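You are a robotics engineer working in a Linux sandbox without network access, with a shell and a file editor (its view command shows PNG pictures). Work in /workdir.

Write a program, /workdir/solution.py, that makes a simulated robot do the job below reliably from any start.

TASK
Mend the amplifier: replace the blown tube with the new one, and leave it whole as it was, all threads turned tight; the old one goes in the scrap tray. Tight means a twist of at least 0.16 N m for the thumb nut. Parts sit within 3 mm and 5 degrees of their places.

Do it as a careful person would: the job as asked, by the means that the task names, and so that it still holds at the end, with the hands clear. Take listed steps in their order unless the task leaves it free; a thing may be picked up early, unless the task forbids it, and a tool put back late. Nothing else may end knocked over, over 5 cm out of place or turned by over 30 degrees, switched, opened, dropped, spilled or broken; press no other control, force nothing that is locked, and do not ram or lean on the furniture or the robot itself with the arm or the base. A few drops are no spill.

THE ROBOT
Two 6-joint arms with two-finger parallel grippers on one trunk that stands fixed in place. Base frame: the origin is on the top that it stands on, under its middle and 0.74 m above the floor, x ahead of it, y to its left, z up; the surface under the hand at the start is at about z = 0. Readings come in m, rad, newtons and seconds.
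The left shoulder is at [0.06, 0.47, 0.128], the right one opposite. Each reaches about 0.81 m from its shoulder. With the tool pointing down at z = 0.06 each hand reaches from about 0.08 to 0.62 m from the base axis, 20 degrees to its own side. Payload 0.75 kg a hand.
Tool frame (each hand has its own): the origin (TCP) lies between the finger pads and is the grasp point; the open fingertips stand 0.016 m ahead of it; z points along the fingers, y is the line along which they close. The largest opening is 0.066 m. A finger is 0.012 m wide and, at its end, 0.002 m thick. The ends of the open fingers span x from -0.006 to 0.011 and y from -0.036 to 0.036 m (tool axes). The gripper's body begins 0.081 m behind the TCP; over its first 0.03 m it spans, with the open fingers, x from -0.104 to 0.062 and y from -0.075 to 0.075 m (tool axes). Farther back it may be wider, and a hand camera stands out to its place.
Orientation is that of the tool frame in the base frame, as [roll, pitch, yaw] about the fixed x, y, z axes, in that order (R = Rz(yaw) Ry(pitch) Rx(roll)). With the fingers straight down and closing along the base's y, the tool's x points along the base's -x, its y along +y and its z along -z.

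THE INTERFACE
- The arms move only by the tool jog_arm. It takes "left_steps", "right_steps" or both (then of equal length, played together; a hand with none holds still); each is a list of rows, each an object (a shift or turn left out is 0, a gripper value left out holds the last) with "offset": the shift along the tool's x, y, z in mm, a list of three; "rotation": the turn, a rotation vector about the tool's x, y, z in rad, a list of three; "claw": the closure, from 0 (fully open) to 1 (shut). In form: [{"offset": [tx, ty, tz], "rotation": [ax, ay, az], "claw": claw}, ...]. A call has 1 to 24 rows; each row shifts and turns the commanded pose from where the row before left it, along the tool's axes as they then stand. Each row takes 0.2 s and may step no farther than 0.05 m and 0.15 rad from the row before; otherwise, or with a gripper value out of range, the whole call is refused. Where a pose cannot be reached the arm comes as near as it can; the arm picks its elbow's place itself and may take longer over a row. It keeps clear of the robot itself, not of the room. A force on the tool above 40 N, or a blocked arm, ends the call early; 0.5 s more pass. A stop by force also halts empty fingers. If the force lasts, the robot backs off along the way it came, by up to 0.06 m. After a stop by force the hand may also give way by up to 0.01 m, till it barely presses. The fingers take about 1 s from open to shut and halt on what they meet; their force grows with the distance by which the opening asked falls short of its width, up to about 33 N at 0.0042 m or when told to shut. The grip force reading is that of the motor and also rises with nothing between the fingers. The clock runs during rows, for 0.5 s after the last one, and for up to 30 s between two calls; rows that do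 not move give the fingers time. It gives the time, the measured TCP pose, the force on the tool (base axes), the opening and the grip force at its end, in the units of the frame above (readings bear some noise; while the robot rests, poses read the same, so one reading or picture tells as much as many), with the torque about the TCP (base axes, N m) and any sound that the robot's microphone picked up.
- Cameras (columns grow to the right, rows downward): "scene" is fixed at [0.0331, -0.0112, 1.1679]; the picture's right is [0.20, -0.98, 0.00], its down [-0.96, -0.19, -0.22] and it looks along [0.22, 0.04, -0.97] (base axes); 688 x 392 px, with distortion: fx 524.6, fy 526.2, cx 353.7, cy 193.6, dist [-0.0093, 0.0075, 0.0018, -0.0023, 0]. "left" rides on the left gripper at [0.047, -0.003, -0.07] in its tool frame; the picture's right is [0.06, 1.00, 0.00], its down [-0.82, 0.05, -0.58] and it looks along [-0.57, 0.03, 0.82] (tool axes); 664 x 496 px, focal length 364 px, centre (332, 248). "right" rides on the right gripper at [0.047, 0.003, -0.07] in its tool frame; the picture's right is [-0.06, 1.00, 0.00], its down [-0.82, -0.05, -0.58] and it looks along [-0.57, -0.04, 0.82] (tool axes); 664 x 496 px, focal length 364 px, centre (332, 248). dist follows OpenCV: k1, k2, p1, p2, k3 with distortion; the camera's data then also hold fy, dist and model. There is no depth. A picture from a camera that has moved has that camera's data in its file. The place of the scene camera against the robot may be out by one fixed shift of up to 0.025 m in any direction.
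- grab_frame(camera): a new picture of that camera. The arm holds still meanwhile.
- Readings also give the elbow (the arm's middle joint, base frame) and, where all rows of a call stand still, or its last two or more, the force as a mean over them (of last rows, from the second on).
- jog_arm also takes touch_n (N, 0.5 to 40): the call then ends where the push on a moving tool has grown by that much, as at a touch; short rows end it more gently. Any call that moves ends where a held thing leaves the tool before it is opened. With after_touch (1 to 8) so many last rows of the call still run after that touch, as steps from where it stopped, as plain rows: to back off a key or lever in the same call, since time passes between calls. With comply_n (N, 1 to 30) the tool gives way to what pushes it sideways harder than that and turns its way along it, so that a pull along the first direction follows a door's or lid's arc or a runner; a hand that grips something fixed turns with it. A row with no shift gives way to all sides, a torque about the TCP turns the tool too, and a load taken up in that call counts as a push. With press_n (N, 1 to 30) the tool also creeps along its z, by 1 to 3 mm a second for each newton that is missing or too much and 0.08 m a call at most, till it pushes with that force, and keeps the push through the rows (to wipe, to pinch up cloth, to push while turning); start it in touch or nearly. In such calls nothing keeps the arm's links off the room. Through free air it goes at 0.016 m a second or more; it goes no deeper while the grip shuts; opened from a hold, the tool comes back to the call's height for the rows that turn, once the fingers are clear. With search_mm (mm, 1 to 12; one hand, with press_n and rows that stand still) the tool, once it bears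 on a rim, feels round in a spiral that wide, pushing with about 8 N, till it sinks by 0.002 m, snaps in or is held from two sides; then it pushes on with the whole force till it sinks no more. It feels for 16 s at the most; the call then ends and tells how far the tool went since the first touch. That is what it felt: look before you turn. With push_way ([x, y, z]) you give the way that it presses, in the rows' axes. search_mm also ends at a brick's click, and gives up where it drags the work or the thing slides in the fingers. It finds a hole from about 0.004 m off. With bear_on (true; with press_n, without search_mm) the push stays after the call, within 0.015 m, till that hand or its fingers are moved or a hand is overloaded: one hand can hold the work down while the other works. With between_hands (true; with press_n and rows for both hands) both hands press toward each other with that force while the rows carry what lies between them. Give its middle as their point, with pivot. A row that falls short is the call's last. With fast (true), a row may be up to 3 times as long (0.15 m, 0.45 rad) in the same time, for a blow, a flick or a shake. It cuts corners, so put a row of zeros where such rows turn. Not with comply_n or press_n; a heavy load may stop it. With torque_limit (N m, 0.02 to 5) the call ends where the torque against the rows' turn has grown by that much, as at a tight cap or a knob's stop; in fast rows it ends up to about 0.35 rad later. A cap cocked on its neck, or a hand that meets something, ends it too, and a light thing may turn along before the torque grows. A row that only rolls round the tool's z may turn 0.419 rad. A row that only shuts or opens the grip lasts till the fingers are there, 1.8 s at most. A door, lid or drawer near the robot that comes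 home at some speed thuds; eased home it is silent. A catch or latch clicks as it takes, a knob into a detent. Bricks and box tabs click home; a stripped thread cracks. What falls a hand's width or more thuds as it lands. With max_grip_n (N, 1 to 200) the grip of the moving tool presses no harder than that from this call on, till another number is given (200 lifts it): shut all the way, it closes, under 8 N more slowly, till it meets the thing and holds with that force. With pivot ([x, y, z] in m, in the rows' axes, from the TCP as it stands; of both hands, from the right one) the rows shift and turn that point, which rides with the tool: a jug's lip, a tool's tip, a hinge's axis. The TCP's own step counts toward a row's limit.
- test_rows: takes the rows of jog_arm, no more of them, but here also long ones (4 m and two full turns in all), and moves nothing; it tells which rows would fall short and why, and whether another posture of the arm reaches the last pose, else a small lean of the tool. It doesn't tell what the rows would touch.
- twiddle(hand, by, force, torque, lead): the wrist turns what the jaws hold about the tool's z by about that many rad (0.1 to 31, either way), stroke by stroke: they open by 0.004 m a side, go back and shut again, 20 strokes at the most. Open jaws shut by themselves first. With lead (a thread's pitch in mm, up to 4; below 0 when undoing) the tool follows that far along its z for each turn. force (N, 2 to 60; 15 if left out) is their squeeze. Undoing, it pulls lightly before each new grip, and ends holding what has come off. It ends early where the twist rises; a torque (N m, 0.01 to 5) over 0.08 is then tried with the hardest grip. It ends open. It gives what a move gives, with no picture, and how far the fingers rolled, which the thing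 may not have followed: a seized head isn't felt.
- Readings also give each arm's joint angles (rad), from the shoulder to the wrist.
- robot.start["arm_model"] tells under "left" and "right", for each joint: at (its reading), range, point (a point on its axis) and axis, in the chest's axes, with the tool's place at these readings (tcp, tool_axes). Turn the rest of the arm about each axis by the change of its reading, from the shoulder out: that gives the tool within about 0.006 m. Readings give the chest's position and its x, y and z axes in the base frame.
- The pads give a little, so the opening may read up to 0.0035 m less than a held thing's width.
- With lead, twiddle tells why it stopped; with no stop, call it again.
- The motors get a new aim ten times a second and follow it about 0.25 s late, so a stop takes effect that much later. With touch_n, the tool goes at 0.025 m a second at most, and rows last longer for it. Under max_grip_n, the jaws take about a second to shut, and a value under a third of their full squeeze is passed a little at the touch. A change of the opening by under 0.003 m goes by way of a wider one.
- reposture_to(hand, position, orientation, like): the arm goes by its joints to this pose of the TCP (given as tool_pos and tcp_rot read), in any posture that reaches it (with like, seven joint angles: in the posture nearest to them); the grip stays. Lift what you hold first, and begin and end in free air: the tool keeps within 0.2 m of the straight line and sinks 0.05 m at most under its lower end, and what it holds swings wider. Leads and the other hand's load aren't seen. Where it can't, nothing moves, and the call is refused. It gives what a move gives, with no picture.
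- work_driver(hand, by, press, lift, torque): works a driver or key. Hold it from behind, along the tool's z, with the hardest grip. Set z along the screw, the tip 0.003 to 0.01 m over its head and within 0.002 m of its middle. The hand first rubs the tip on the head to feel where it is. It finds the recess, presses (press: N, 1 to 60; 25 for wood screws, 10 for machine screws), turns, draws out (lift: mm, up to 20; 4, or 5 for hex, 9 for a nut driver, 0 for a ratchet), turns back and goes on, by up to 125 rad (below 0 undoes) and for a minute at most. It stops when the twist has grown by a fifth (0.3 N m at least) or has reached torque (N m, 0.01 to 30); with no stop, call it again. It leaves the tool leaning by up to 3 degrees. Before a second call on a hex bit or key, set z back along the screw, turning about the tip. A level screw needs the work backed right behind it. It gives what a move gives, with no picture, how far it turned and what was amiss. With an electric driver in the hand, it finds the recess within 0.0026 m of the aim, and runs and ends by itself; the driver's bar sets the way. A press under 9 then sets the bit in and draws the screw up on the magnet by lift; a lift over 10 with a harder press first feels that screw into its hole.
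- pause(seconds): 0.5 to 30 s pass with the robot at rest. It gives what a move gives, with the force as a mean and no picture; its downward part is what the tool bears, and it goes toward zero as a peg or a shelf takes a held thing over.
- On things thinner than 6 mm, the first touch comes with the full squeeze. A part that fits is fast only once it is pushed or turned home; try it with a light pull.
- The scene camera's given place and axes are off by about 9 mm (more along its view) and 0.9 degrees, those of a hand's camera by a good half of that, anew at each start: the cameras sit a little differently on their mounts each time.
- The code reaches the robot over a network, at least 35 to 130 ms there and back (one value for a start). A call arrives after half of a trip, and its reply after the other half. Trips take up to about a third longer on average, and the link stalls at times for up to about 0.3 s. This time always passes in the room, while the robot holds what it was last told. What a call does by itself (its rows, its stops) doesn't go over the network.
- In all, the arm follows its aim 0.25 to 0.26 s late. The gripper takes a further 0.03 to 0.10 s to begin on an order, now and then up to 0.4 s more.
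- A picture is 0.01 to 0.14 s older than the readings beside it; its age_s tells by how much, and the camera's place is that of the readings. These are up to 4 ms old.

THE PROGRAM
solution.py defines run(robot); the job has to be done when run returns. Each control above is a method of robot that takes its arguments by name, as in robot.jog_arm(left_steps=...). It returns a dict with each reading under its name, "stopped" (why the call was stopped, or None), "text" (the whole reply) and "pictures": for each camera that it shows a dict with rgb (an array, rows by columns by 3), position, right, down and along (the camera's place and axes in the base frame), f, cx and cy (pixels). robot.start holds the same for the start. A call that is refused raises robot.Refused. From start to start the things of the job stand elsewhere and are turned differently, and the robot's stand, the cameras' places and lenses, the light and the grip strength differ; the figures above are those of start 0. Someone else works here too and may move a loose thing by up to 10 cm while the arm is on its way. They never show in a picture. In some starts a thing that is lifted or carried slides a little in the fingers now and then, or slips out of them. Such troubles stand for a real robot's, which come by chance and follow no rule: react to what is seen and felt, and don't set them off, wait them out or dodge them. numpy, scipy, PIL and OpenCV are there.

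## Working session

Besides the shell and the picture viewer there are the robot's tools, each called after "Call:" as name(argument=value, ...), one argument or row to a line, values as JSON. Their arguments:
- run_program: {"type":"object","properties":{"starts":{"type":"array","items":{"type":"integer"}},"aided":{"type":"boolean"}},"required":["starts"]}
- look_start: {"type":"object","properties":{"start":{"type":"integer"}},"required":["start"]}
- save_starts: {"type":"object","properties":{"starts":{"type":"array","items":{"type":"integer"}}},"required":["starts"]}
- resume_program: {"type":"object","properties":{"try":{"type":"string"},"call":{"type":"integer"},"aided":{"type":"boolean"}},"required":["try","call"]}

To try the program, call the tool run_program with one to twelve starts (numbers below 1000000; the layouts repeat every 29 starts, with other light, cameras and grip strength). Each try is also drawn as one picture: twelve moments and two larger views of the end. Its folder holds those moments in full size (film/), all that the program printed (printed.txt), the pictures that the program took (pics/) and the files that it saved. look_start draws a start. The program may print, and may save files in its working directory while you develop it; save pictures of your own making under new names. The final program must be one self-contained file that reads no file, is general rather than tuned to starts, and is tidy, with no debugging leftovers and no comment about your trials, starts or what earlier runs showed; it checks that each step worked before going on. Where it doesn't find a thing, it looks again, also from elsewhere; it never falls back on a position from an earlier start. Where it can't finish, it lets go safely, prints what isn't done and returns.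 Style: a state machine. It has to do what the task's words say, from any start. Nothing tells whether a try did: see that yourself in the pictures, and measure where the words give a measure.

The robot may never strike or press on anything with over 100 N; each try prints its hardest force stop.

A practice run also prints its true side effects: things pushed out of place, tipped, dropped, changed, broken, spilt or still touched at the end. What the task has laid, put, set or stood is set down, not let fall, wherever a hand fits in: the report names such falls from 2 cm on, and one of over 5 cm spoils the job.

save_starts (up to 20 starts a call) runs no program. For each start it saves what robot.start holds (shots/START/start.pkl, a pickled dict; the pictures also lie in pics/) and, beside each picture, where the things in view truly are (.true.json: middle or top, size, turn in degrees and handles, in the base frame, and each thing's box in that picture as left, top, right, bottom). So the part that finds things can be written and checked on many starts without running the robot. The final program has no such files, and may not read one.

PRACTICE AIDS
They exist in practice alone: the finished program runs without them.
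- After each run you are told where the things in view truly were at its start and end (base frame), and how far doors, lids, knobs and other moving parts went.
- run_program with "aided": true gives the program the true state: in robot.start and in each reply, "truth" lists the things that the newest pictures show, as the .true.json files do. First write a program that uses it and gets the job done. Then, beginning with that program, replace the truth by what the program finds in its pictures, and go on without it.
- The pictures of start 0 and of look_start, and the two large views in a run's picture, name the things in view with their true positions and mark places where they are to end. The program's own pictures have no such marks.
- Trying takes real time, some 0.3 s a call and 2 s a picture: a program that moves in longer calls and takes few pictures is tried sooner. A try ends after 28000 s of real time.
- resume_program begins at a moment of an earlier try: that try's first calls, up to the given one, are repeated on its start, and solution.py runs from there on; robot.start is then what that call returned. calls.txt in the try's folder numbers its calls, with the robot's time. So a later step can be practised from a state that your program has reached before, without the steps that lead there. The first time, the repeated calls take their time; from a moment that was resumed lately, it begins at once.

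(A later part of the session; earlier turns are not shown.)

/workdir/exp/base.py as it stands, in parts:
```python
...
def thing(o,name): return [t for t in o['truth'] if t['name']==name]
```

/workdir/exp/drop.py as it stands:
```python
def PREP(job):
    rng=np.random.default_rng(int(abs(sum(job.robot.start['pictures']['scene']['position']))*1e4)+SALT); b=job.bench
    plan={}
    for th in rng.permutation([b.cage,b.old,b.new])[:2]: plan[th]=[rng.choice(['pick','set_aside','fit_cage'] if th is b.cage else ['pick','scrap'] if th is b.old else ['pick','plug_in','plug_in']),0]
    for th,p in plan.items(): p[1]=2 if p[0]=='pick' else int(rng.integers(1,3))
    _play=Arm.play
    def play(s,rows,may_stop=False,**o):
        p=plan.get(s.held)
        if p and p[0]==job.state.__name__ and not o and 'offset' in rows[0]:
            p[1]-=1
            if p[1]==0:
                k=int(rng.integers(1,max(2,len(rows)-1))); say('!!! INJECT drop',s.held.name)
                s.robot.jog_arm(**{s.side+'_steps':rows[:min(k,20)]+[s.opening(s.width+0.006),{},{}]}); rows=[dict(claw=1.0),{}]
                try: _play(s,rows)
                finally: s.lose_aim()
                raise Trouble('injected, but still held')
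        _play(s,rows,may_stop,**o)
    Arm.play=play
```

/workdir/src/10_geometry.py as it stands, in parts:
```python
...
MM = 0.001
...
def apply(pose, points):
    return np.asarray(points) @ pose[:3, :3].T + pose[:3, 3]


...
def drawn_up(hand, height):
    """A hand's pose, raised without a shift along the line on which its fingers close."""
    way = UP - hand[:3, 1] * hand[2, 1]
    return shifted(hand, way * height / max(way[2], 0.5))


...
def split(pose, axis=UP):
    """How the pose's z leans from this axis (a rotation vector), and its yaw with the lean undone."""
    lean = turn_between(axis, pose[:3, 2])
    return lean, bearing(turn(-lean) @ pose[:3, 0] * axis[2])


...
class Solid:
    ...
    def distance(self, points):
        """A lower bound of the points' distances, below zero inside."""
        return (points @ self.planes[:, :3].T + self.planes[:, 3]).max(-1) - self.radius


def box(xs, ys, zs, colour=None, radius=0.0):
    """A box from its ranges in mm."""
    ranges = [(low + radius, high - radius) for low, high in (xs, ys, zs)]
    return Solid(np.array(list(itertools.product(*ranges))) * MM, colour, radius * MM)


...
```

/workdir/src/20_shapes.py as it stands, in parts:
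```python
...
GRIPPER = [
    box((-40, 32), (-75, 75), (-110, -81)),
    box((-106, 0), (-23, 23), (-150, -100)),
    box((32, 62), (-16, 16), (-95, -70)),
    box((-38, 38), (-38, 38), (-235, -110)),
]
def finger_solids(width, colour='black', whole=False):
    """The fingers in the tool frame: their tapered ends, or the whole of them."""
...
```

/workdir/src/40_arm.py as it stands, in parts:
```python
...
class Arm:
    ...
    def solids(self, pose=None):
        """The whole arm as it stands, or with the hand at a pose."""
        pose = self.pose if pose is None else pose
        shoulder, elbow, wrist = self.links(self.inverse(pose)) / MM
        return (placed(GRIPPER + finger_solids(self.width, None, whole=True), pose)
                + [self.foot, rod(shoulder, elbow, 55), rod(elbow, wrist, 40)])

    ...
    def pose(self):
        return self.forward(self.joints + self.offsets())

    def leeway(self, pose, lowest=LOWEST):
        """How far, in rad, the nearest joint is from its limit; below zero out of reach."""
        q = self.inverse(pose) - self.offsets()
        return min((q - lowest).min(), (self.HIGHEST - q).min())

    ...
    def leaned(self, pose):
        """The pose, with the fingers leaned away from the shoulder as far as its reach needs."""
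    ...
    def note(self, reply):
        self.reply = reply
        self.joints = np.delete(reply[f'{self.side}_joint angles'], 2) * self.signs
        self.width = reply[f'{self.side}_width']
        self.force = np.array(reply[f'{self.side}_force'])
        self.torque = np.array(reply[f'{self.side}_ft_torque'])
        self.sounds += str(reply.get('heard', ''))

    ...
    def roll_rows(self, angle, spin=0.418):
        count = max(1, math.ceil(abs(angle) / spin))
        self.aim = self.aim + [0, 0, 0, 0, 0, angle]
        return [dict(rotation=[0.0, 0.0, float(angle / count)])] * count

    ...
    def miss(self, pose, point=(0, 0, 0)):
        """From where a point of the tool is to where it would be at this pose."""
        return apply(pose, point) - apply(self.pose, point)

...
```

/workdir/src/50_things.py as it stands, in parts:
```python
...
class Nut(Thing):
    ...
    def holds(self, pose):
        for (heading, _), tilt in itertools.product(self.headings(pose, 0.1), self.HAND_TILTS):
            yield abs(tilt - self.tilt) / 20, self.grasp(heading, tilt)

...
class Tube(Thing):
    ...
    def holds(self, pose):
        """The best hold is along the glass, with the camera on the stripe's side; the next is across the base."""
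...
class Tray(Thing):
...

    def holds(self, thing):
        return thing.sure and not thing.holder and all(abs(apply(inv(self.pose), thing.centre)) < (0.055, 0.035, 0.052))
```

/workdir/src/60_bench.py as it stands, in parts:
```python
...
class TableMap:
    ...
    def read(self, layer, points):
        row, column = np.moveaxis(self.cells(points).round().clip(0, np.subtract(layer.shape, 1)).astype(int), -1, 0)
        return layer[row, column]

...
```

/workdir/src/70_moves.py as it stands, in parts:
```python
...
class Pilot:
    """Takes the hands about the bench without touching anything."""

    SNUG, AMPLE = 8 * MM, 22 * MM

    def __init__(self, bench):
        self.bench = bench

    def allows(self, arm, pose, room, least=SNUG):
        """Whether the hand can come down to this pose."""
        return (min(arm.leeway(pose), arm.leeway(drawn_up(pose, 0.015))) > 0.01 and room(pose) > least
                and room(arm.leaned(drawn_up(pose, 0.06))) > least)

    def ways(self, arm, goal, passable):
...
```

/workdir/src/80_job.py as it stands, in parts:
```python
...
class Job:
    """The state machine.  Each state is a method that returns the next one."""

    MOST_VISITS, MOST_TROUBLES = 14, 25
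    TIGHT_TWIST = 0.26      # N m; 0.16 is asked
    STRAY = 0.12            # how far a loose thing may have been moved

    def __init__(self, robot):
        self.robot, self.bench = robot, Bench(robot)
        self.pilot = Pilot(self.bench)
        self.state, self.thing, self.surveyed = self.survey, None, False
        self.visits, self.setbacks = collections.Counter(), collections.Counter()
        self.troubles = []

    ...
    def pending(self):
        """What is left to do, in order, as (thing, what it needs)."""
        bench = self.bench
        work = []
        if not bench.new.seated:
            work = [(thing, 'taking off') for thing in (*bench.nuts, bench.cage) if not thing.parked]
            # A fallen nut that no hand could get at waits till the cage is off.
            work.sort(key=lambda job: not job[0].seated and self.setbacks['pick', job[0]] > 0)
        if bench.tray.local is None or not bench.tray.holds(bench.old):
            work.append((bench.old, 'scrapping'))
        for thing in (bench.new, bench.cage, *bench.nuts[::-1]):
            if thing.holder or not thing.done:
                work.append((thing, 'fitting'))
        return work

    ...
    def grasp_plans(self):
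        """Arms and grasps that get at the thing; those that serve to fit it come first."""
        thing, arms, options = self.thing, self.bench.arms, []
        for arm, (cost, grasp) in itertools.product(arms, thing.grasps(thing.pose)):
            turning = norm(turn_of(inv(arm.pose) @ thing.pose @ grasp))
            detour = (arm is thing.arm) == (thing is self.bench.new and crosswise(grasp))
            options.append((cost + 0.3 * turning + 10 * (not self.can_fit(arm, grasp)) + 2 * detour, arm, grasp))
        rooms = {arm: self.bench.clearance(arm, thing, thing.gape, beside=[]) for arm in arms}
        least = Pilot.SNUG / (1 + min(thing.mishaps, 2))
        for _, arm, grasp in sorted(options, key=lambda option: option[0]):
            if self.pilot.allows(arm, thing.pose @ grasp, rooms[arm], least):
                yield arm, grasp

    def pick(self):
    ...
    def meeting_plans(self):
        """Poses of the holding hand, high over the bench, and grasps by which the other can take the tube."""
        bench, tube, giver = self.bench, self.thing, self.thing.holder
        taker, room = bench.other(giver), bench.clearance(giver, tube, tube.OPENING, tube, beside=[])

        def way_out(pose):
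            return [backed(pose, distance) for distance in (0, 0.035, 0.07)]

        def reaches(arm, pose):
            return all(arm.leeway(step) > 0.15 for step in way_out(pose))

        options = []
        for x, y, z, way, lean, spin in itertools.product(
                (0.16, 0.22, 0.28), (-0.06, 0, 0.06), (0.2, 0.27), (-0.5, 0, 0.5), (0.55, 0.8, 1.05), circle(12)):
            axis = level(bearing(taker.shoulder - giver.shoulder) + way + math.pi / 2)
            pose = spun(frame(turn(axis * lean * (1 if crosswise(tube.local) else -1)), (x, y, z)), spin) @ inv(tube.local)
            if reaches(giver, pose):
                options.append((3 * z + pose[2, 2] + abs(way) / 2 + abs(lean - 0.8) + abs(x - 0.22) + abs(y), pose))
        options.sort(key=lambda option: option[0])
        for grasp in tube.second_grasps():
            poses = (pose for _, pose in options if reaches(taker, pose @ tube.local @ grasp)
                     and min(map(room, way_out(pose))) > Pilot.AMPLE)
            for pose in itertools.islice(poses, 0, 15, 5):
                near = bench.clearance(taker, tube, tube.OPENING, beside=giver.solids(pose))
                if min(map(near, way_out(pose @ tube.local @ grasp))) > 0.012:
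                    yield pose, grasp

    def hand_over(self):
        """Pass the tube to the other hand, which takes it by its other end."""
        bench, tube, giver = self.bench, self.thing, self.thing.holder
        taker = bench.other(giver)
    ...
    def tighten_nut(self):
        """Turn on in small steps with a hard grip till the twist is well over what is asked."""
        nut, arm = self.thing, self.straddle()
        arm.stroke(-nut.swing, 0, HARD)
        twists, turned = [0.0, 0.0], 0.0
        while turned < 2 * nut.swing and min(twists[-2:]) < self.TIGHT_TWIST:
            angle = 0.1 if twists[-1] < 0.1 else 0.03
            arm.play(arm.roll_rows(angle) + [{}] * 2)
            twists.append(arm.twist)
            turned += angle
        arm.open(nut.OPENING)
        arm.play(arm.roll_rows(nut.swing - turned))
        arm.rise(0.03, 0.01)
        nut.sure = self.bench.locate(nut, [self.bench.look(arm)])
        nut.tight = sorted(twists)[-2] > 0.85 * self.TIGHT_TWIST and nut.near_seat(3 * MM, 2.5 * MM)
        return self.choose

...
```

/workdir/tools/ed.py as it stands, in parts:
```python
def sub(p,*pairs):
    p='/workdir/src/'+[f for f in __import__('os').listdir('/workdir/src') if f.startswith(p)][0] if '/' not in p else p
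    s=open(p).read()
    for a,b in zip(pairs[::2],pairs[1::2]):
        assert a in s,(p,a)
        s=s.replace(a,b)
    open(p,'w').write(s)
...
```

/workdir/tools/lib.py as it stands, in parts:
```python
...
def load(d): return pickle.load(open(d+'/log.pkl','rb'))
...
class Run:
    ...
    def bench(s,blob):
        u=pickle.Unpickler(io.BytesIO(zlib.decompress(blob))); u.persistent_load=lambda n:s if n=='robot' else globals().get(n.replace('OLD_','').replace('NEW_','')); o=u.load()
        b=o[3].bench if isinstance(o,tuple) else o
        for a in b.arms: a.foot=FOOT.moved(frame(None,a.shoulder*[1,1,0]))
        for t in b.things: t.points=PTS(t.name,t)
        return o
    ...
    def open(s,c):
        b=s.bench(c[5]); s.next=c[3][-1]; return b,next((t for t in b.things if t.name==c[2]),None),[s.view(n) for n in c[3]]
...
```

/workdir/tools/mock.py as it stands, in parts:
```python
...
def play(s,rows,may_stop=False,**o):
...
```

```bash
cd /workdir && grep -m3 tighten runs/030_start301/dev.txt; grep -E '^#(457|458) ' runs/030_start301/dev.txt; cat tools/seg
```

```text
=== #320 tighten_nut right thumb nut
=== #427 tighten_nut left thumb nut
=== #450 tighten_nut left thumb nut
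#457 t904 r jog 6 max_grip_n=200 | [291.0 -96.4 80.3][-15.0 -15.1] hd -0.5 F[-2 -0 2] Tz-0.14 w23.4
#458 t905 r jog 3 | [290.7 -96.3 80.2][-14.9 -14.9] hd -3.8 F[-2 -2 0] Tz0.10 w23.4
#!/bin/bash
# seg RUNglob FROM TO : dev log between call numbers
/workdir/tools/show $(ls -d /workdir/runs/$1) | awk -v a=$2 -v b=$3 '{ if (match($0,/#[0-9]+/)) n=substr($0,RSTART+1,RLENGTH-1)+0; if (n>=a && n<=b) print }' | sed 's/ thumb nut/ nut/' | cut -c1-${W:-200}
```

```bash
cd /workdir && sed -i "s/'g=200'/'grip_n=200'/" tools/tight; tools/tight '030*'; tools/tight '025*'
```

```text
030/150 rr n17 18 14 15 9 13 19 20 17 22 26 26 | w 22.7 creep [-2, -1, -1] z82 roll116 nut115
030/150 lr n11 12 -3 2 0 -1 8 -2 | w 23.4 creep [-1, 0, -1] z83 roll93 nut93
030/150 lr n9 13 12 5 9 8 25 25 22 26 21 33 26 | w 23.4 creep [0, 0, -1] z82 roll80 nut73
030/209 rr n23 24 23 22 26 26 | w 23.1 creep [-2, 0, 0] z82 roll136 nut134
030/209 ll n14 10 11 10 16 14 13 10 11 14 16 19 14 23 26 28 | w 22.4 creep [1, 0, -1] z82 roll102 nut101
030/214 rr n19 11 12 9 11 13 19 20 18 26 27 | w 22.9 creep [0, 0, 0] z81 roll126 nut125
030/214 lr n4 14 3 0 -4 11 3 -4 3 8 1 2 0 1 2 | w 23.4 creep [0, 0, -1] z82 roll92 nut93
030/214 lr n3 17 25 16 11 23 21 33 29 32 33 | w 22.7 creep [0, 0, 0] z82 roll30 nut28
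030/301 rr n21 11 11 14 17 18 18 19 20 23 25 32 23 35 37 | w 23.1 creep [1, 0, 1] z82 roll139 nut137
030/301 lr n17 | w 23.4 creep [-2, -1, -1] z81 roll91 nut92
030/301 lr n1 10 8 15 14 10 14 19 23 26 9 21 21 36 22 28 24 14 22 21 16 27 15 18 2 3 18 16 5 | w 0.0 creep [-12, 10, -1] z80 roll66 nut0
030/301 lr n1 26 20 28 19 17 12 -3 15 12 31 29 26 22 25 27 22 29 32 | w 22.8 creep [-2, 3, -1] z82 roll48 nut5
030/324 rr n1 10 6 6 1 3 1 1 2 5 4 5 4 0 5 5 2 12 9 9 14 13 16 18 21 18 24 21 24 26 35 | w 22.9 creep [0, 0, 0] z81 roll121 nut119
030/324 lr n14 14 3 14 10 7 | w 23.2 creep [0, 0, 1] z81 roll90 nut90
030/324 lr n0 10 18 22 20 17 25 28 21 21 26 33 | w 23.2 creep [-1, 0, -1] z82 roll19 nut20
030/330 rr n11 15 6 4 -1 3 7 10 10 12 6 9 16 14 16 22 18 22 25 27 27 | w 22.9 creep [-2, -1, -1] z82 roll121 nut119
030/330 lr n7 11 -1 10 5 1 6 -4 -7 4 6 6 6 | w 23.3 creep [0, 0, 0] z81 roll94 nut95
030/330 lr n1 14 19 12 20 14 20 19 26 25 28 24 27 28 31 | w 22.9 creep [0, -1, 0] z83 roll26 nut24
025/143 rr n13 11 5 9 -2 5 11 6 7 11 9 8 11 15 19 22 20 22 23 23 30 27 | w 23.1 creep [0, 0, 0] z82 roll142 nut140
025/143 ll n1 10 5 4 3 0 9 7 3 7 5 4 10 8 1 5 -1 -1 6 0 5 15 15 16 16 16 18 23 18 21 24 26 23 28 27 | w 23.1 creep [3, 1, -1] z82 roll140 nut136
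025/150 rr n17 13 5 11 5 12 22 20 24 19 22 26 31 | w 22.7 creep [0, 0, 0] z82 roll121 nut119
025/150 ll n20 11 10 9 14 16 13 21 21 23 20 28 27 | w 23.0 creep [0, 0, 1] z83 roll135 nut133
025/214 rr n12 10 6 5 10 2 11 10 4 15 11 10 12 10 14 19 19 21 23 23 22 22 28 35 | w 23.0 creep [-3, -1, -1] z83 roll124 nut121
025/214 ll n33 | w 23.3 creep [-4, 0, 0] z84 roll183 nut185
025/214 ll n11 12 15 7 14 16 17 23 18 20 24 29 31 | w 22.2 creep [0, 0, 0] z80 roll84 nut79
025/218 rr n18 11 12 12 12 15 15 13 17 21 16 30 29 | w 22.8 creep [0, 0, 0] z83 roll119 nut117
025/218 ll n17 11 4 19 16 23 15 21 23 22 22 31 24 27 31 | w 23.0 creep [-1, 0, -2] z83 roll121 nut118
025/219 rr n18 14 13 13 12 15 12 17 21 25 28 27 | w 22.8 creep [-1, 0, 0] z82 roll118 nut116
025/219 ll n7 10 4 0 5 3 6 0 2 1 1 6 4 7 5 14 13 11 12 16 12 18 20 17 21 25 23 27 27 | w 23.2 creep [-1, 0, 0] z82 roll136 nut135
025/220 rr n18 10 11 11 10 14 14 20 23 18 27 28 | w 22.6 creep [0, 0, 0] z82 roll117 nut115
025/220 ll n23 10 9 14 19 14 17 17 16 20 22 30 18 27 31 | w 23.4 creep [1, 0, 0] z81 roll156 nut154
025/223 rr n17 20 21 19 16 23 27 22 20 21 26 32 | w 22.7 creep [-1, -1, -1] z82 roll111 nut109
025/223 ll n32 10 | w 23.4 creep [2, 0, 0] z82 roll182 nut183
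025/223 ll n1 11 9 21 16 20 17 24 21 24 29 29 | w 23.4 creep [0, -1, 1] z80 roll24 nut21
025/225 rr n16 10 6 9 15 11 17 13 22 23 20 24 28 28 | w 22.9 creep [1, 0, 1] z82 roll118 nut115
025/225 ll n15 11 11 14 15 15 15 16 19 22 17 20 27 33 | w 22.4 creep [0, 0, 1] z81 roll104 nut101
025/226 rr n19 16 15 15 17 17 20 28 25 23 23 27 28 | w 23.0 creep [0, 0, 0] z82 roll125 nut121
025/226 ll n20 11 8 14 12 16 15 17 21 23 22 21 24 32 29 | w 23.2 creep [0, 0, -1] z83 roll138 nut136
025/227 rr n6 10 0 5 1 5 3 4 -1 1 0 10 10 5 12 13 13 12 12 8 15 15 25 28 32 | w 22.8 creep [-1, -1, -1] z83 roll116 nut114
025/227 ll n16 10 6 11 7 17 17 19 16 24 24 22 32 30 | w 22.8 creep [0, 0, 1] z81 roll117 nut115
025/228 rr n16 11 6 6 12 14 15 16 16 17 22 25 18 30 21 30 37 | w 22.9 creep [0, 0, 1] z80 roll122 nut119
025/228 ll n21 18 13 18 21 17 23 20 21 26 25 27 35 | w 23.1 creep [-2, 0, 1] z82 roll137 nut134
```

```bash
cd /workdir && cat > tools/t51.py <<'E'
exec(open('/workdir/tools/lib.py').read())
import re
for d in sorted(glob.glob('/workdir/runs/030*')+glob.glob('/workdir/runs/025*')):
    log=load(d); T=open(d+'/dev.txt').read()
    for part in T.split('=== '):
        if part.split()[1:2]==['tighten_nut']:
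            L=[l for l in part.split('\n') if ' Tz' in l]; k=next((i for i,l in enumerate(L) if 'grip_n=200' in l),None)
            if k is None: continue
            L=[l for l in L[k+1:] if float(re.search(r' w([\d.]+)',l)[1])<30]; side={'r':'right','l':'left'}[L[0].split()[2]]
            R=[log[int(l.split()[0][1:])][2] for l in L]
            a=np.array([r[side+'_ft_torque'][2] for r in R]); b=np.array([-np.dot(r[side+'_ft_torque'],Rotation.from_euler('xyz',r[side+'_tcp_rot']).as_matrix()[:,2]) for r in R]); m=np.minimum(a,b)
            n=slice(0,10)
            print(d[-12:],part.split()[2][0]+side[0],'gripF %.0f'%R[0][side+'_gripper_force'],'free up %.0f+-%.0f axis %.0f+-%.0f'%tuple(100*np.array([a[n].mean(),a[n].std(),b[n].mean(),b[n].std()])),'axis:',*np.round(100*b[-14:]).astype(int),'| mean8 %.0f %.0f %.0f'%(100*a[-8:].mean(),100*b[-8:].mean(),100*m[-8:].mean()))
E
python3 tools/t51.py 2>&1 | tail -50
```

```text
025_start143 rr gripF 33 free up 3+-3 axis 4+-4 axis: 17 20 20 13 18 24 26 28 26 29 29 27 34 33 | mean8 23 29 23
025_start143 ll gripF 33 free up 5+-3 axis 6+-2 axis: 23 20 24 21 23 23 28 23 25 26 28 27 30 33 | mean8 24 28 24
025_start150 rr gripF 33 free up 2+-3 axis 2+-3 axis: 8 9 21 15 19 17 23 29 26 31 27 33 36 39 | mean8 22 30 22
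025_start150 ll gripF 33 free up 3+-2 axis 3+-2 axis: 16 20 21 21 19 23 21 22 28 25 30 28 36 36 | mean8 21 28 21
025_start214 rr gripF 33 free up 2+-2 axis 3+-2 axis: 19 18 20 21 22 27 27 28 29 29 28 27 35 37 | mean8 24 30 24
025_start214 ll gripF 33 free up 2+-2 axis 4+-1 axis: 17 10 17 8 15 8 11 12 8 6 5 4 3 6 | mean8 3 7 3
025_start214 ll gripF 33 free up 4+-2 axis 4+-2 axis: 5 6 11 14 8 13 15 17 23 18 20 24 28 32 | mean8 22 22 22
025_start218 rr gripF 34 free up 1+-3 axis 3+-4 axis: 11 15 20 20 25 24 24 25 21 25 29 23 37 34 | mean8 20 27 20
025_start218 ll gripF 33 free up 3+-2 axis 4+-3 axis: 19 13 31 26 31 24 30 31 31 30 36 32 36 38 | mean8 25 33 25
025_start219 rr gripF 30 free up 2+-2 axis 3+-2 axis: 7 12 10 24 19 20 20 25 21 23 31 30 35 31 | mean8 20 27 20
025_start219 ll gripF 30 free up 3+-3 axis 4+-3 axis: 23 21 19 22 24 22 28 28 26 28 33 30 35 33 | mean8 22 30 22
025_start220 rr gripF 33 free up 2+-3 axis 3+-3 axis: 2 14 15 21 20 21 22 22 24 32 32 24 32 38 | mean8 19 28 19
025_start220 ll gripF 32 free up 5+-3 axis 6+-3 axis: 18 14 20 24 19 22 22 19 24 26 35 23 32 33 | mean8 23 27 23
025_start223 rr gripF 33 free up 3+-2 axis 3+-3 axis: 6 7 14 28 26 26 22 32 34 32 31 32 36 39 | mean8 23 32 23
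025_start223 ll gripF 33 free up 4+-2 axis 4+-1 axis: 18 11 16 10 15 9 5 9 4 4 6 3 10 13 | mean8 5 7 5
025_start223 ll gripF 34 free up 19+-6 axis 21+-6 axis: 11 9 22 18 20 18 27 24 25 31 34 | mean8 22 25 22
025_start225 rr gripF 33 free up 3+-2 axis 4+-3 axis: 9 18 12 20 27 25 29 22 33 34 30 33 37 35 | mean8 22 32 22
025_start225 ll gripF 33 free up 2+-3 axis 3+-4 axis: 8 14 17 19 22 24 23 23 28 34 29 30 40 46 | mean8 21 32 21
025_start226 rr gripF 33 free up 4+-3 axis 4+-3 axis: 12 17 23 26 28 25 29 32 36 30 34 32 34 38 | mean8 24 33 24
025_start226 ll gripF 33 free up 4+-2 axis 5+-2 axis: 18 15 21 16 22 20 22 26 27 26 26 26 34 31 | mean8 24 27 24
025_start227 rr gripF 33 free up 5+-3 axis 6+-4 axis: 11 15 8 20 20 21 19 20 16 21 22 33 34 36 | mean8 18 25 18
025_start227 ll gripF 33 free up 4+-2 axis 5+-2 axis: 9 15 14 19 16 28 26 28 26 32 30 27 40 36 | mean8 23 31 23
025_start228 rr gripF 34 free up 5+-4 axis 4+-3 axis: 16 22 23 22 25 27 25 31 36 29 40 30 40 47 | mean8 25 35 25
025_start228 ll gripF 33 free up 5+-2 axis 5+-2 axis: 18 15 26 25 28 28 27 30 30 28 33 32 33 40 | mean8 24 32 24
030_start150 rr gripF 33 free up 4+-3 axis 5+-2 axis: 3 4 10 22 21 22 19 24 28 31 26 30 31 33 | mean8 19 28 19
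030_start150 lr gripF 33 free up 3+-3 axis 10+-7 axis: 4 2 7 8 16 19 26 25 15 19 16 10 18 10 | mean8 3 17 3
030_start150 lr gripF 34 free up 2+-6 axis 10+-10 axis: 10 18 29 26 26 30 25 38 36 37 38 37 43 41 | mean8 23 37 23
030_start209 rr gripF 33 free up 4+-2 axis 4+-3 axis: 4 2 11 14 17 14 15 15 16 33 28 27 32 30 | mean8 18 24 18
030_start209 ll gripF 33 free up 2+-2 axis 2+-2 axis: 11 12 19 16 16 14 17 19 22 28 22 33 36 38 | mean8 19 27 19
030_start214 rr gripF 33 free up 4+-2 axis 4+-3 axis: 7 13 14 16 18 21 17 18 19 24 26 24 31 32 | mean8 18 24 18
030_start214 lr gripF 33 free up 3+-6 axis 10+-6 axis: 7 5 7 8 18 18 18 22 18 18 13 16 13 14 | mean8 2 17 2
030_start214 lr gripF 33 free up 19+-8 axis 19+-4 axis: 10 15 19 22 18 17 21 20 24 22 25 27 | mean8 25 22 21
030_start301 rr gripF 32 free up 3+-3 axis 4+-3 axis: 18 19 20 23 27 24 25 26 30 31 34 30 41 44 | mean8 27 32 27
030_start301 lr gripF 33 free up 2+-5 axis 7+-6 axis: 4 -1 -2 3 6 14 17 15 19 19 12 13 10 15 | mean8 2 15 2
030_start301 lr gripF 33 free up 15+-6 axis 16+-2 axis: 24 26 18 21 27 20 28 21 21 0 4 17 11 3 | mean8 13 13 12
030_start301 lr gripF 33 free up 18+-9 axis 13+-9 axis: 13 7 -5 6 6 19 21 22 23 29 33 30 34 33 | mean8 26 28 25
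030_start324 rr gripF 33 free up 4+-3 axis 5+-3 axis: 17 16 19 21 25 28 30 31 29 31 32 33 32 40 | mean8 23 32 23
030_start324 lr gripF 33 free up 3+-2 axis 7+-8 axis: -1 -1 6 12 20 21 16 16 15 19 13 21 17 17 | mean8 8 17 8
030_start324 lr gripF 33 free up 23+-5 axis 26+-4 axis: 20 23 22 21 27 30 26 27 30 34 | mean8 24 27 24
030_start330 rr gripF 33 free up 4+-2 axis 6+-3 axis: 14 13 18 15 18 24 23 24 31 27 30 33 34 34 | mean8 21 29 21
030_start330 lr gripF 33 free up 4+-5 axis 9+-7 axis: -2 7 11 11 18 21 22 20 16 11 19 15 16 15 | mean8 2 17 2
030_start330 lr gripF 34 free up 20+-5 axis 17+-3 axis: 13 16 14 18 15 17 14 19 21 22 24 23 27 28 | mean8 26 22 22
```

```bash
cd /workdir && grep -n -h -E 'stopped in row.*force|met something' runs/02[4-9]*/dev.txt runs/030*/dev.txt | cut -c1-260; grep -l -E 'stopped in row.*force' runs/0[23]*/dev.txt
cat > tools/t52.py <<'E'
exec(open('/workdir/tools/lib.py').read())
def show(g,nxt):
    r=Run(g); c=[c for c in r.cases if c[0]<=nxt and c[1] in('locate','gauge')][-1]; b,th,v=r.open(c); side='left' if 'left_steps' in r.log[nxt][1] else 'right'; arm=getattr(b,side); arm.note(r.log[nxt][2]); pose=arm.pose
    F,T=pose[:3,:3].T@arm.force,pose[:3,:3].T@arm.torque; p0=np.cross(F,T)/(F@F)
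    print(g,nxt,'w',arm.width/MM,'F',F,'line',[ (p0+F*(z*MM-p0[2])/F[2])/MM for z in (-40,-60,-80)])
    for s in b.solids(th):
        Q=apply(inv(pose),s.points)
        for n,G in (('body',GRIPPER),('fing',finger_solids(arm.width,whole=True))):
            d=np.min([x.distance(Q) for x in G],0)
            if d.min()<0.012: print('   corner to',n,'%.1f'%(d.min()/MM),Q[d.argmin()]/MM)
for a in sys.argv[1:]: g,n=a.split(':'); show(g,int(n))
E
python3 tools/t52.py 030_start214:304 030_start214:305 030_start214:321 030_start214:322 2>&1 | tail -30
```

```text
520:#425 t779 l jog 5 | [277.3 44.3 114.8][-12.6 -11.1] hd -47.9 F[-0 2 -0] Tz-0.02 w31.8 stopped in row 5 (left hand): the force on the tool passed its limit at 51 N (the readings are from after the stop); the commanded pose is now the measured one
521:!!! TROUBLE the left hand was stopped: stopped in row 5 (left hand): the force on the tool passed its limit at 51 N (the readings are from after the stop); the commanded pose is now the measured one
92:#76 t191 l jog 3 | [222.2 -73.2 31.6][-9.7 -8.3] hd -58.5 F[-0 -1 1] Tz0.07 w22.2 stopped in row 3 (left hand): the force on the tool passed its limit at 40 N (the readings are from after the stop); the commanded pose is now the measured one
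93:!!! TROUBLE the left hand was stopped: stopped in row 3 (left hand): the force on the tool passed its limit at 40 N (the readings are from after the stop); the commanded pose is now the measured one
230:#183 t404 l jog 4 | [76.1 83.4 91.7][-3.3 -0.8] hd 120.8 F[0 0 6] Tz0.01 w23.7 stopped in row 4 (left hand): the force on the tool passed its limit at 40 N (the readings are from after the stop); the commanded pose is now the measured one
231:!!! TROUBLE the left hand was stopped: stopped in row 4 (left hand): the force on the tool passed its limit at 40 N (the readings are from after the stop); the commanded pose is now the measured one
241:#191 t418 l jog 4 | [89.1 28.5 88.7][-3.0 -0.4] hd 121.1 F[-1 -0 2] Tz0.05 w23.8 stopped in row 4 (left hand): the force on the tool passed its limit at 40 N (the readings are from after the stop); the commanded pose is now the measured one
242:!!! TROUBLE the left hand was stopped: stopped in row 4 (left hand): the force on the tool passed its limit at 40 N (the readings are from after the stop); the commanded pose is now the measured one
262:#206 t440 l jog 5 | [62.6 46.6 96.8][-72.3 -40.3] hd 116.2 F[1 2 7] Tz-0.01 w21.6 stopped in row 5 (left hand): the force on the tool passed its limit at 41 N (the readings are from after the stop); the commanded pose is now the measured one
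263:!!! TROUBLE the left hand was stopped: stopped in row 5 (left hand): the force on the tool passed its limit at 41 N (the readings are from after the stop); the commanded pose is now the measured one
281:#223 t479 l jog 4 | [110.5 84.2 93.0][-3.5 0.3] hd 29.1 F[-1 1 2] Tz-0.01 w23.1 stopped in row 3 (left hand): the force on the tool passed its limit at 43 N (the readings are from after the stop); the commanded pose is now the measured one
282:!!! TROUBLE the left hand was stopped: stopped in row 3 (left hand): the force on the tool passed its limit at 43 N (the readings are from after the stop); the commanded pose is now the measured one
386:!!! TROUBLE the right hand has met something
409:!!! TROUBLE the right hand has met something
runs/023_start121/dev.txt
runs/023_start134/dev.txt
runs/024_start166/dev.txt
runs/025_start214/dev.txt
runs/029_start316/dev.txt
runs/029_start334/dev.txt
030_start214 304 w 34.5 F [  2.8   3.  -13.5] line [array([ -7. ,  66.3, -40. ]), array([ -2.8,  70.8, -60. ]), array([  1.3,  75.2, -80. ])]
   corner to body 5.9 [ -2.8  76.7 -75.1]
030_start214 305 w 34.5 F [ -2.    1.4 -16.7] line [array([-12. ,  67.3, -40. ]), array([-14.4,  68.9, -60. ]), array([-16.8,  70.6, -80. ])]
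   corner to body 5.8 [ -2.5  77.  -75.2]
   corner to body 11.8 [-51.8  85.6 -95.6]
030_start214 321 w 32.5 F [ -4.6   9.2 -11.9] line [array([-20.1, -35. , -40. ]), array([-27.8, -19.5, -60. ]), array([-35.6,  -4.1, -80. ])]
   corner to fing 2.7 [-19.3 -41.6 -35.7]
   corner to fing 9.9 [-0. 24. 24.]
030_start214 322 w 31.9 F [ -6.3  13.1 -16.9] line [array([-25.8, -37.5, -40. ]), array([-33.2, -21.9, -60. ]), array([-40.7,  -6.3, -80. ])]
   corner to fing 2.6 [-19.2 -41.1 -35.6]
   corner to fing 10.7 [ 0.1 24.6 23.9]
```

```bash
cd /workdir && cat tools/ed.py && cat > /tmp/e5.py <<'E'
exec(open('/workdir/tools/ed.py').read())
sub('20',"box((-40, 32), (-75, 75), (-110, -81)),","box((-40, 32), (-76, 76), (-110, -77)),")
sub('80',"""        least = Pilot.SNUG / (1 + min(thing.mishaps, 2))
        for _, arm, grasp in sorted(options, key=lambda option: option[0]):
            if self.pilot.allows(arm, thing.pose @ grasp, rooms[arm], least):
                yield arm, grasp
""","""        options.sort(key=lambda option: option[0])
        narrow, roomy = [], False
        for _, arm, grasp in options:
            room = self.pilot.room_down_to(arm, thing.pose @ grasp, rooms[arm])
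            if room > Pilot.SNUG:
                roomy = True
                yield arm, grasp
            elif room > Pilot.BARE:
                narrow.append((room, arm, grasp))
        if thing.mishaps and not roomy:
            yield from (option[1:] for option in sorted(narrow, key=lambda option: -option[0]))
""",
'''"""Arms and grasps that get at the thing; those that serve to fit it come first."""''',
'''"""Arms and grasps that get at the thing, first those that serve to fit it; narrow ones only in need."""''',
"    TIGHT_TWIST = 0.26      # N m; 0.16 is asked\n","    TIGHT_TWIST = 0.22      # N m, as a mean over the last steps of the turn; 0.16 is asked\n",
"""        twists, turned = [0.0, 0.0], 0.0
        while turned < 2 * nut.swing and min(twists[-2:]) < self.TIGHT_TWIST:
            angle = 0.1 if twists[-1] < 0.1 else 0.03
            arm.play(arm.roll_rows(angle) + [{}] * 2)
            twists.append(arm.twist)
            turned += angle
""","""        start, twists, most, turned = arm.pose, [0.0] * 8, 0.0, 0.0
        while turned < 2 * nut.swing and most < self.TIGHT_TWIST and norm(arm.miss(start)) < 5 * MM:
            angle = 0.1 if twists[-1] < 0.1 else 0.03
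            arm.play(arm.roll_rows(angle) + [{}] * 2)
            twists.append(arm.twist)
            most, turned = max(most, np.mean(twists[-8:])), turned + angle
""",
"nut.tight = sorted(twists)[-2] > 0.85 * self.TIGHT_TWIST and","nut.tight = most > 0.9 * self.TIGHT_TWIST and",
"if bench.tray.local is None or not bench.tray.holds(bench.old):","if not bench.tray.contains(bench.old):")
sub('50',"""    def holds(self, thing):
        return thing.sure and not thing.holder and all(abs(apply(inv(self.pose), thing.centre)) < (0.055, 0.035, 0.052))
""","""    def contains(self, thing):
        return (self.local is not None and thing.sure and not thing.holder
                and all(abs(apply(inv(self.pose), thing.centre)) < (0.055, 0.035, 0.052)))
""")
sub('70',"SNUG, AMPLE = 8 * MM, 22 * MM","BARE, SNUG, AMPLE = 3 * MM, 8 * MM, 22 * MM",
'''    def allows(self, arm, pose, room, least=SNUG):
        """Whether the hand can come down to this pose."""
        return (min(arm.leeway(pose), arm.leeway(drawn_up(pose, 0.015))) > 0.01 and room(pose) > least
                and room(arm.leaned(drawn_up(pose, 0.06))) > least)
''','''    def room_down_to(self, arm, pose, room):
        """The room that the hand has as it comes down to this pose; none if it cannot."""
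        if min(arm.leeway(pose), arm.leeway(drawn_up(pose, 0.015))) < 0.01:
            return 0.0
        there = room(pose)
        return min(there, room(arm.leaned(drawn_up(pose, 0.06)))) if there > self.BARE else there

    def allows(self, arm, pose, room):
        return self.room_down_to(arm, pose, room) > self.SNUG
''')
E
python3 /tmp/e5.py; grep -n 'tray.holds\|least=' tools/mock.py exp/dev.py src/*; cp /tmp/m1 /tmp/m1.old; cp /tmp/m2 /tmp/m2.old; tools/mock2 -r -o | grep -E '!!|LIMIT|Error|Stopped'; diff <(cat /tmp/m1.old /tmp/m2.old | sed 's/ calls.*//') <(cat /tmp/m1 /tmp/m2 | sed 's/ calls.*//') | cut -c1-250
```

```text
def sub(p,*pairs):
    p='/workdir/src/'+[f for f in __import__('os').listdir('/workdir/src') if f.startswith(p)][0] if '/' not in p else p
    s=open(p).read()
    for a,b in zip(pairs[::2],pairs[1::2]):
        assert a in s,(p,a)
        s=s.replace(a,b)
    open(p,'w').write(s)
def cut(p,a,b,new):
    p='/workdir/src/'+[f for f in __import__('os').listdir('/workdir/src') if f.startswith(p)][0] if '/' not in p else p
    s=open(p).read(); i=s.index(a); j=s.index(b,i) if b else len(s); open(p,'w').write(s[:i]+new+s[j:])
```

```bash
cd /workdir && for d in runs/02[0-5]* runs/030*; do grep -B1 -H 'left the fingers' $d/dev.txt 2>/dev/null | sed 's/runs\///; s/.dev.txt//' | cut -c1-130; done | paste - - | sed 's/  */ /g' | cut -c1-220; ls -d runs/02[0-5]* runs/030* | wc -l; tools/build -x "SALT=0
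$(cat exp/drop.py)"
```

```text
023_start121-#67 t170 l jog 5 | [305.7 -89.6 88.3][-13.2 0.4] hd -91.4 F[-5 17 0] Tz-0.15 w3.8 stopped in row 2 (left hand): the f	023_start121:!!! TROUBLE the left thumb nut left the fingers
--	023_start121-#115 t238 l jog 4 | [295.6 -99.9 107.6][-20.8 -5.2] hd -76.1 F[1 -5 1] Tz0.03 w0.0 stopped in row 4 (left hand): the 
023_start121:!!! TROUBLE the left thumb nut left the fingers	--
023_start121-#135 t265 l jog 4 | [300.3 -100.8 111.7][-21.7 -0.4] hd -89.3 F[-1 2 -1] Tz-0.02 w0.0 stopped in row 4 (left hand): t	023_start121:!!! TROUBLE the left thumb nut left the fingers
--	023_start121-#154 t289 l jog 4 | [295.4 -104.2 111.1][-12.8 -7.8] hd -59.4 F[2 -5 1] Tz-0.03 w0.0 stopped in row 4 (left hand): th
023_start121:!!! TROUBLE the left thumb nut left the fingers	--
023_start121-#254 t478 r jog 8 | [188.7 -214.5 239.2][-1.0 -2.9] hd 91.5 F[1 1 2] Tz0.00 w0.0 stopped in row 6 (right hand): the h	023_start121:!!! TROUBLE the cage left the fingers
--	023_start121-#460 t904 r jog 18 | [245.2 -584.7 243.8][1.2 -1.2] hd 93.9 F[1 -1 1] Tz0.01 w0.0 stopped in row 14 (right hand): the
023_start121:!!! TROUBLE the cage left the fingers	023_start143-#98 t267 r jog 4 | [244.0 -213.6 110.3][14.3 0.1] hd 89.9 F[1 1 0] Tz0.00 w0.0 stopped in row 4 (right hand): the hel
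023_start143:!!! TROUBLE the right thumb nut left the fingers	024_start150-#102 t278 r jog 4 | [294.8 -360.8 112.7][14.7 0.1] hd 88.7 F[-1 0 -1] Tz-0.01 w0.0 stopped in row 4 (right hand): the
024_start150:!!! TROUBLE the right thumb nut left the fingers	025_start143-#323 t619 r jog 9 | [284.9 -205.1 98.5][14.8 -4.0] hd 75.8 F[0 -0 -0] Tz-0.04 w0.0 stopped in row 9 (right hand): the
025_start143:!!! TROUBLE the right thumb nut left the fingers	--
025_start143-#428 t807 l jog 9 | [287.2 46.4 94.0][-14.1 -4.0] hd -73.8 F[2 -4 -0] Tz-0.03 w7.3	025_start143:!!! TROUBLE the left thumb nut left the fingers
025_start219-#58 t153 l jog 4 | [236.1 -46.0 111.2][-14.5 -1.2] hd -89.6 F[0 1 -1] Tz0.04 w0.0 stopped in row 4 (left hand): the h	025_start219:!!! TROUBLE the left thumb nut left the fingers
025_start227-#129 t318 r jog 11 | [-62.1 -158.2 285.8][-1.8 2.4] hd 30.5 F[-0 1 1] Tz0.01 w0.0 heard: thud stopped in row 11 (righ	025_start227:!!! TROUBLE the cage left the fingers
030_start214-#286 t571 r jog 9 | [337.2 -357.3 97.9][14.9 0.3] hd 91.1 F[0 -0 -0] Tz0.03 w0.0 stopped in row 9 (right hand): the h	030_start214:!!! TROUBLE the right thumb nut left the fingers
52
```

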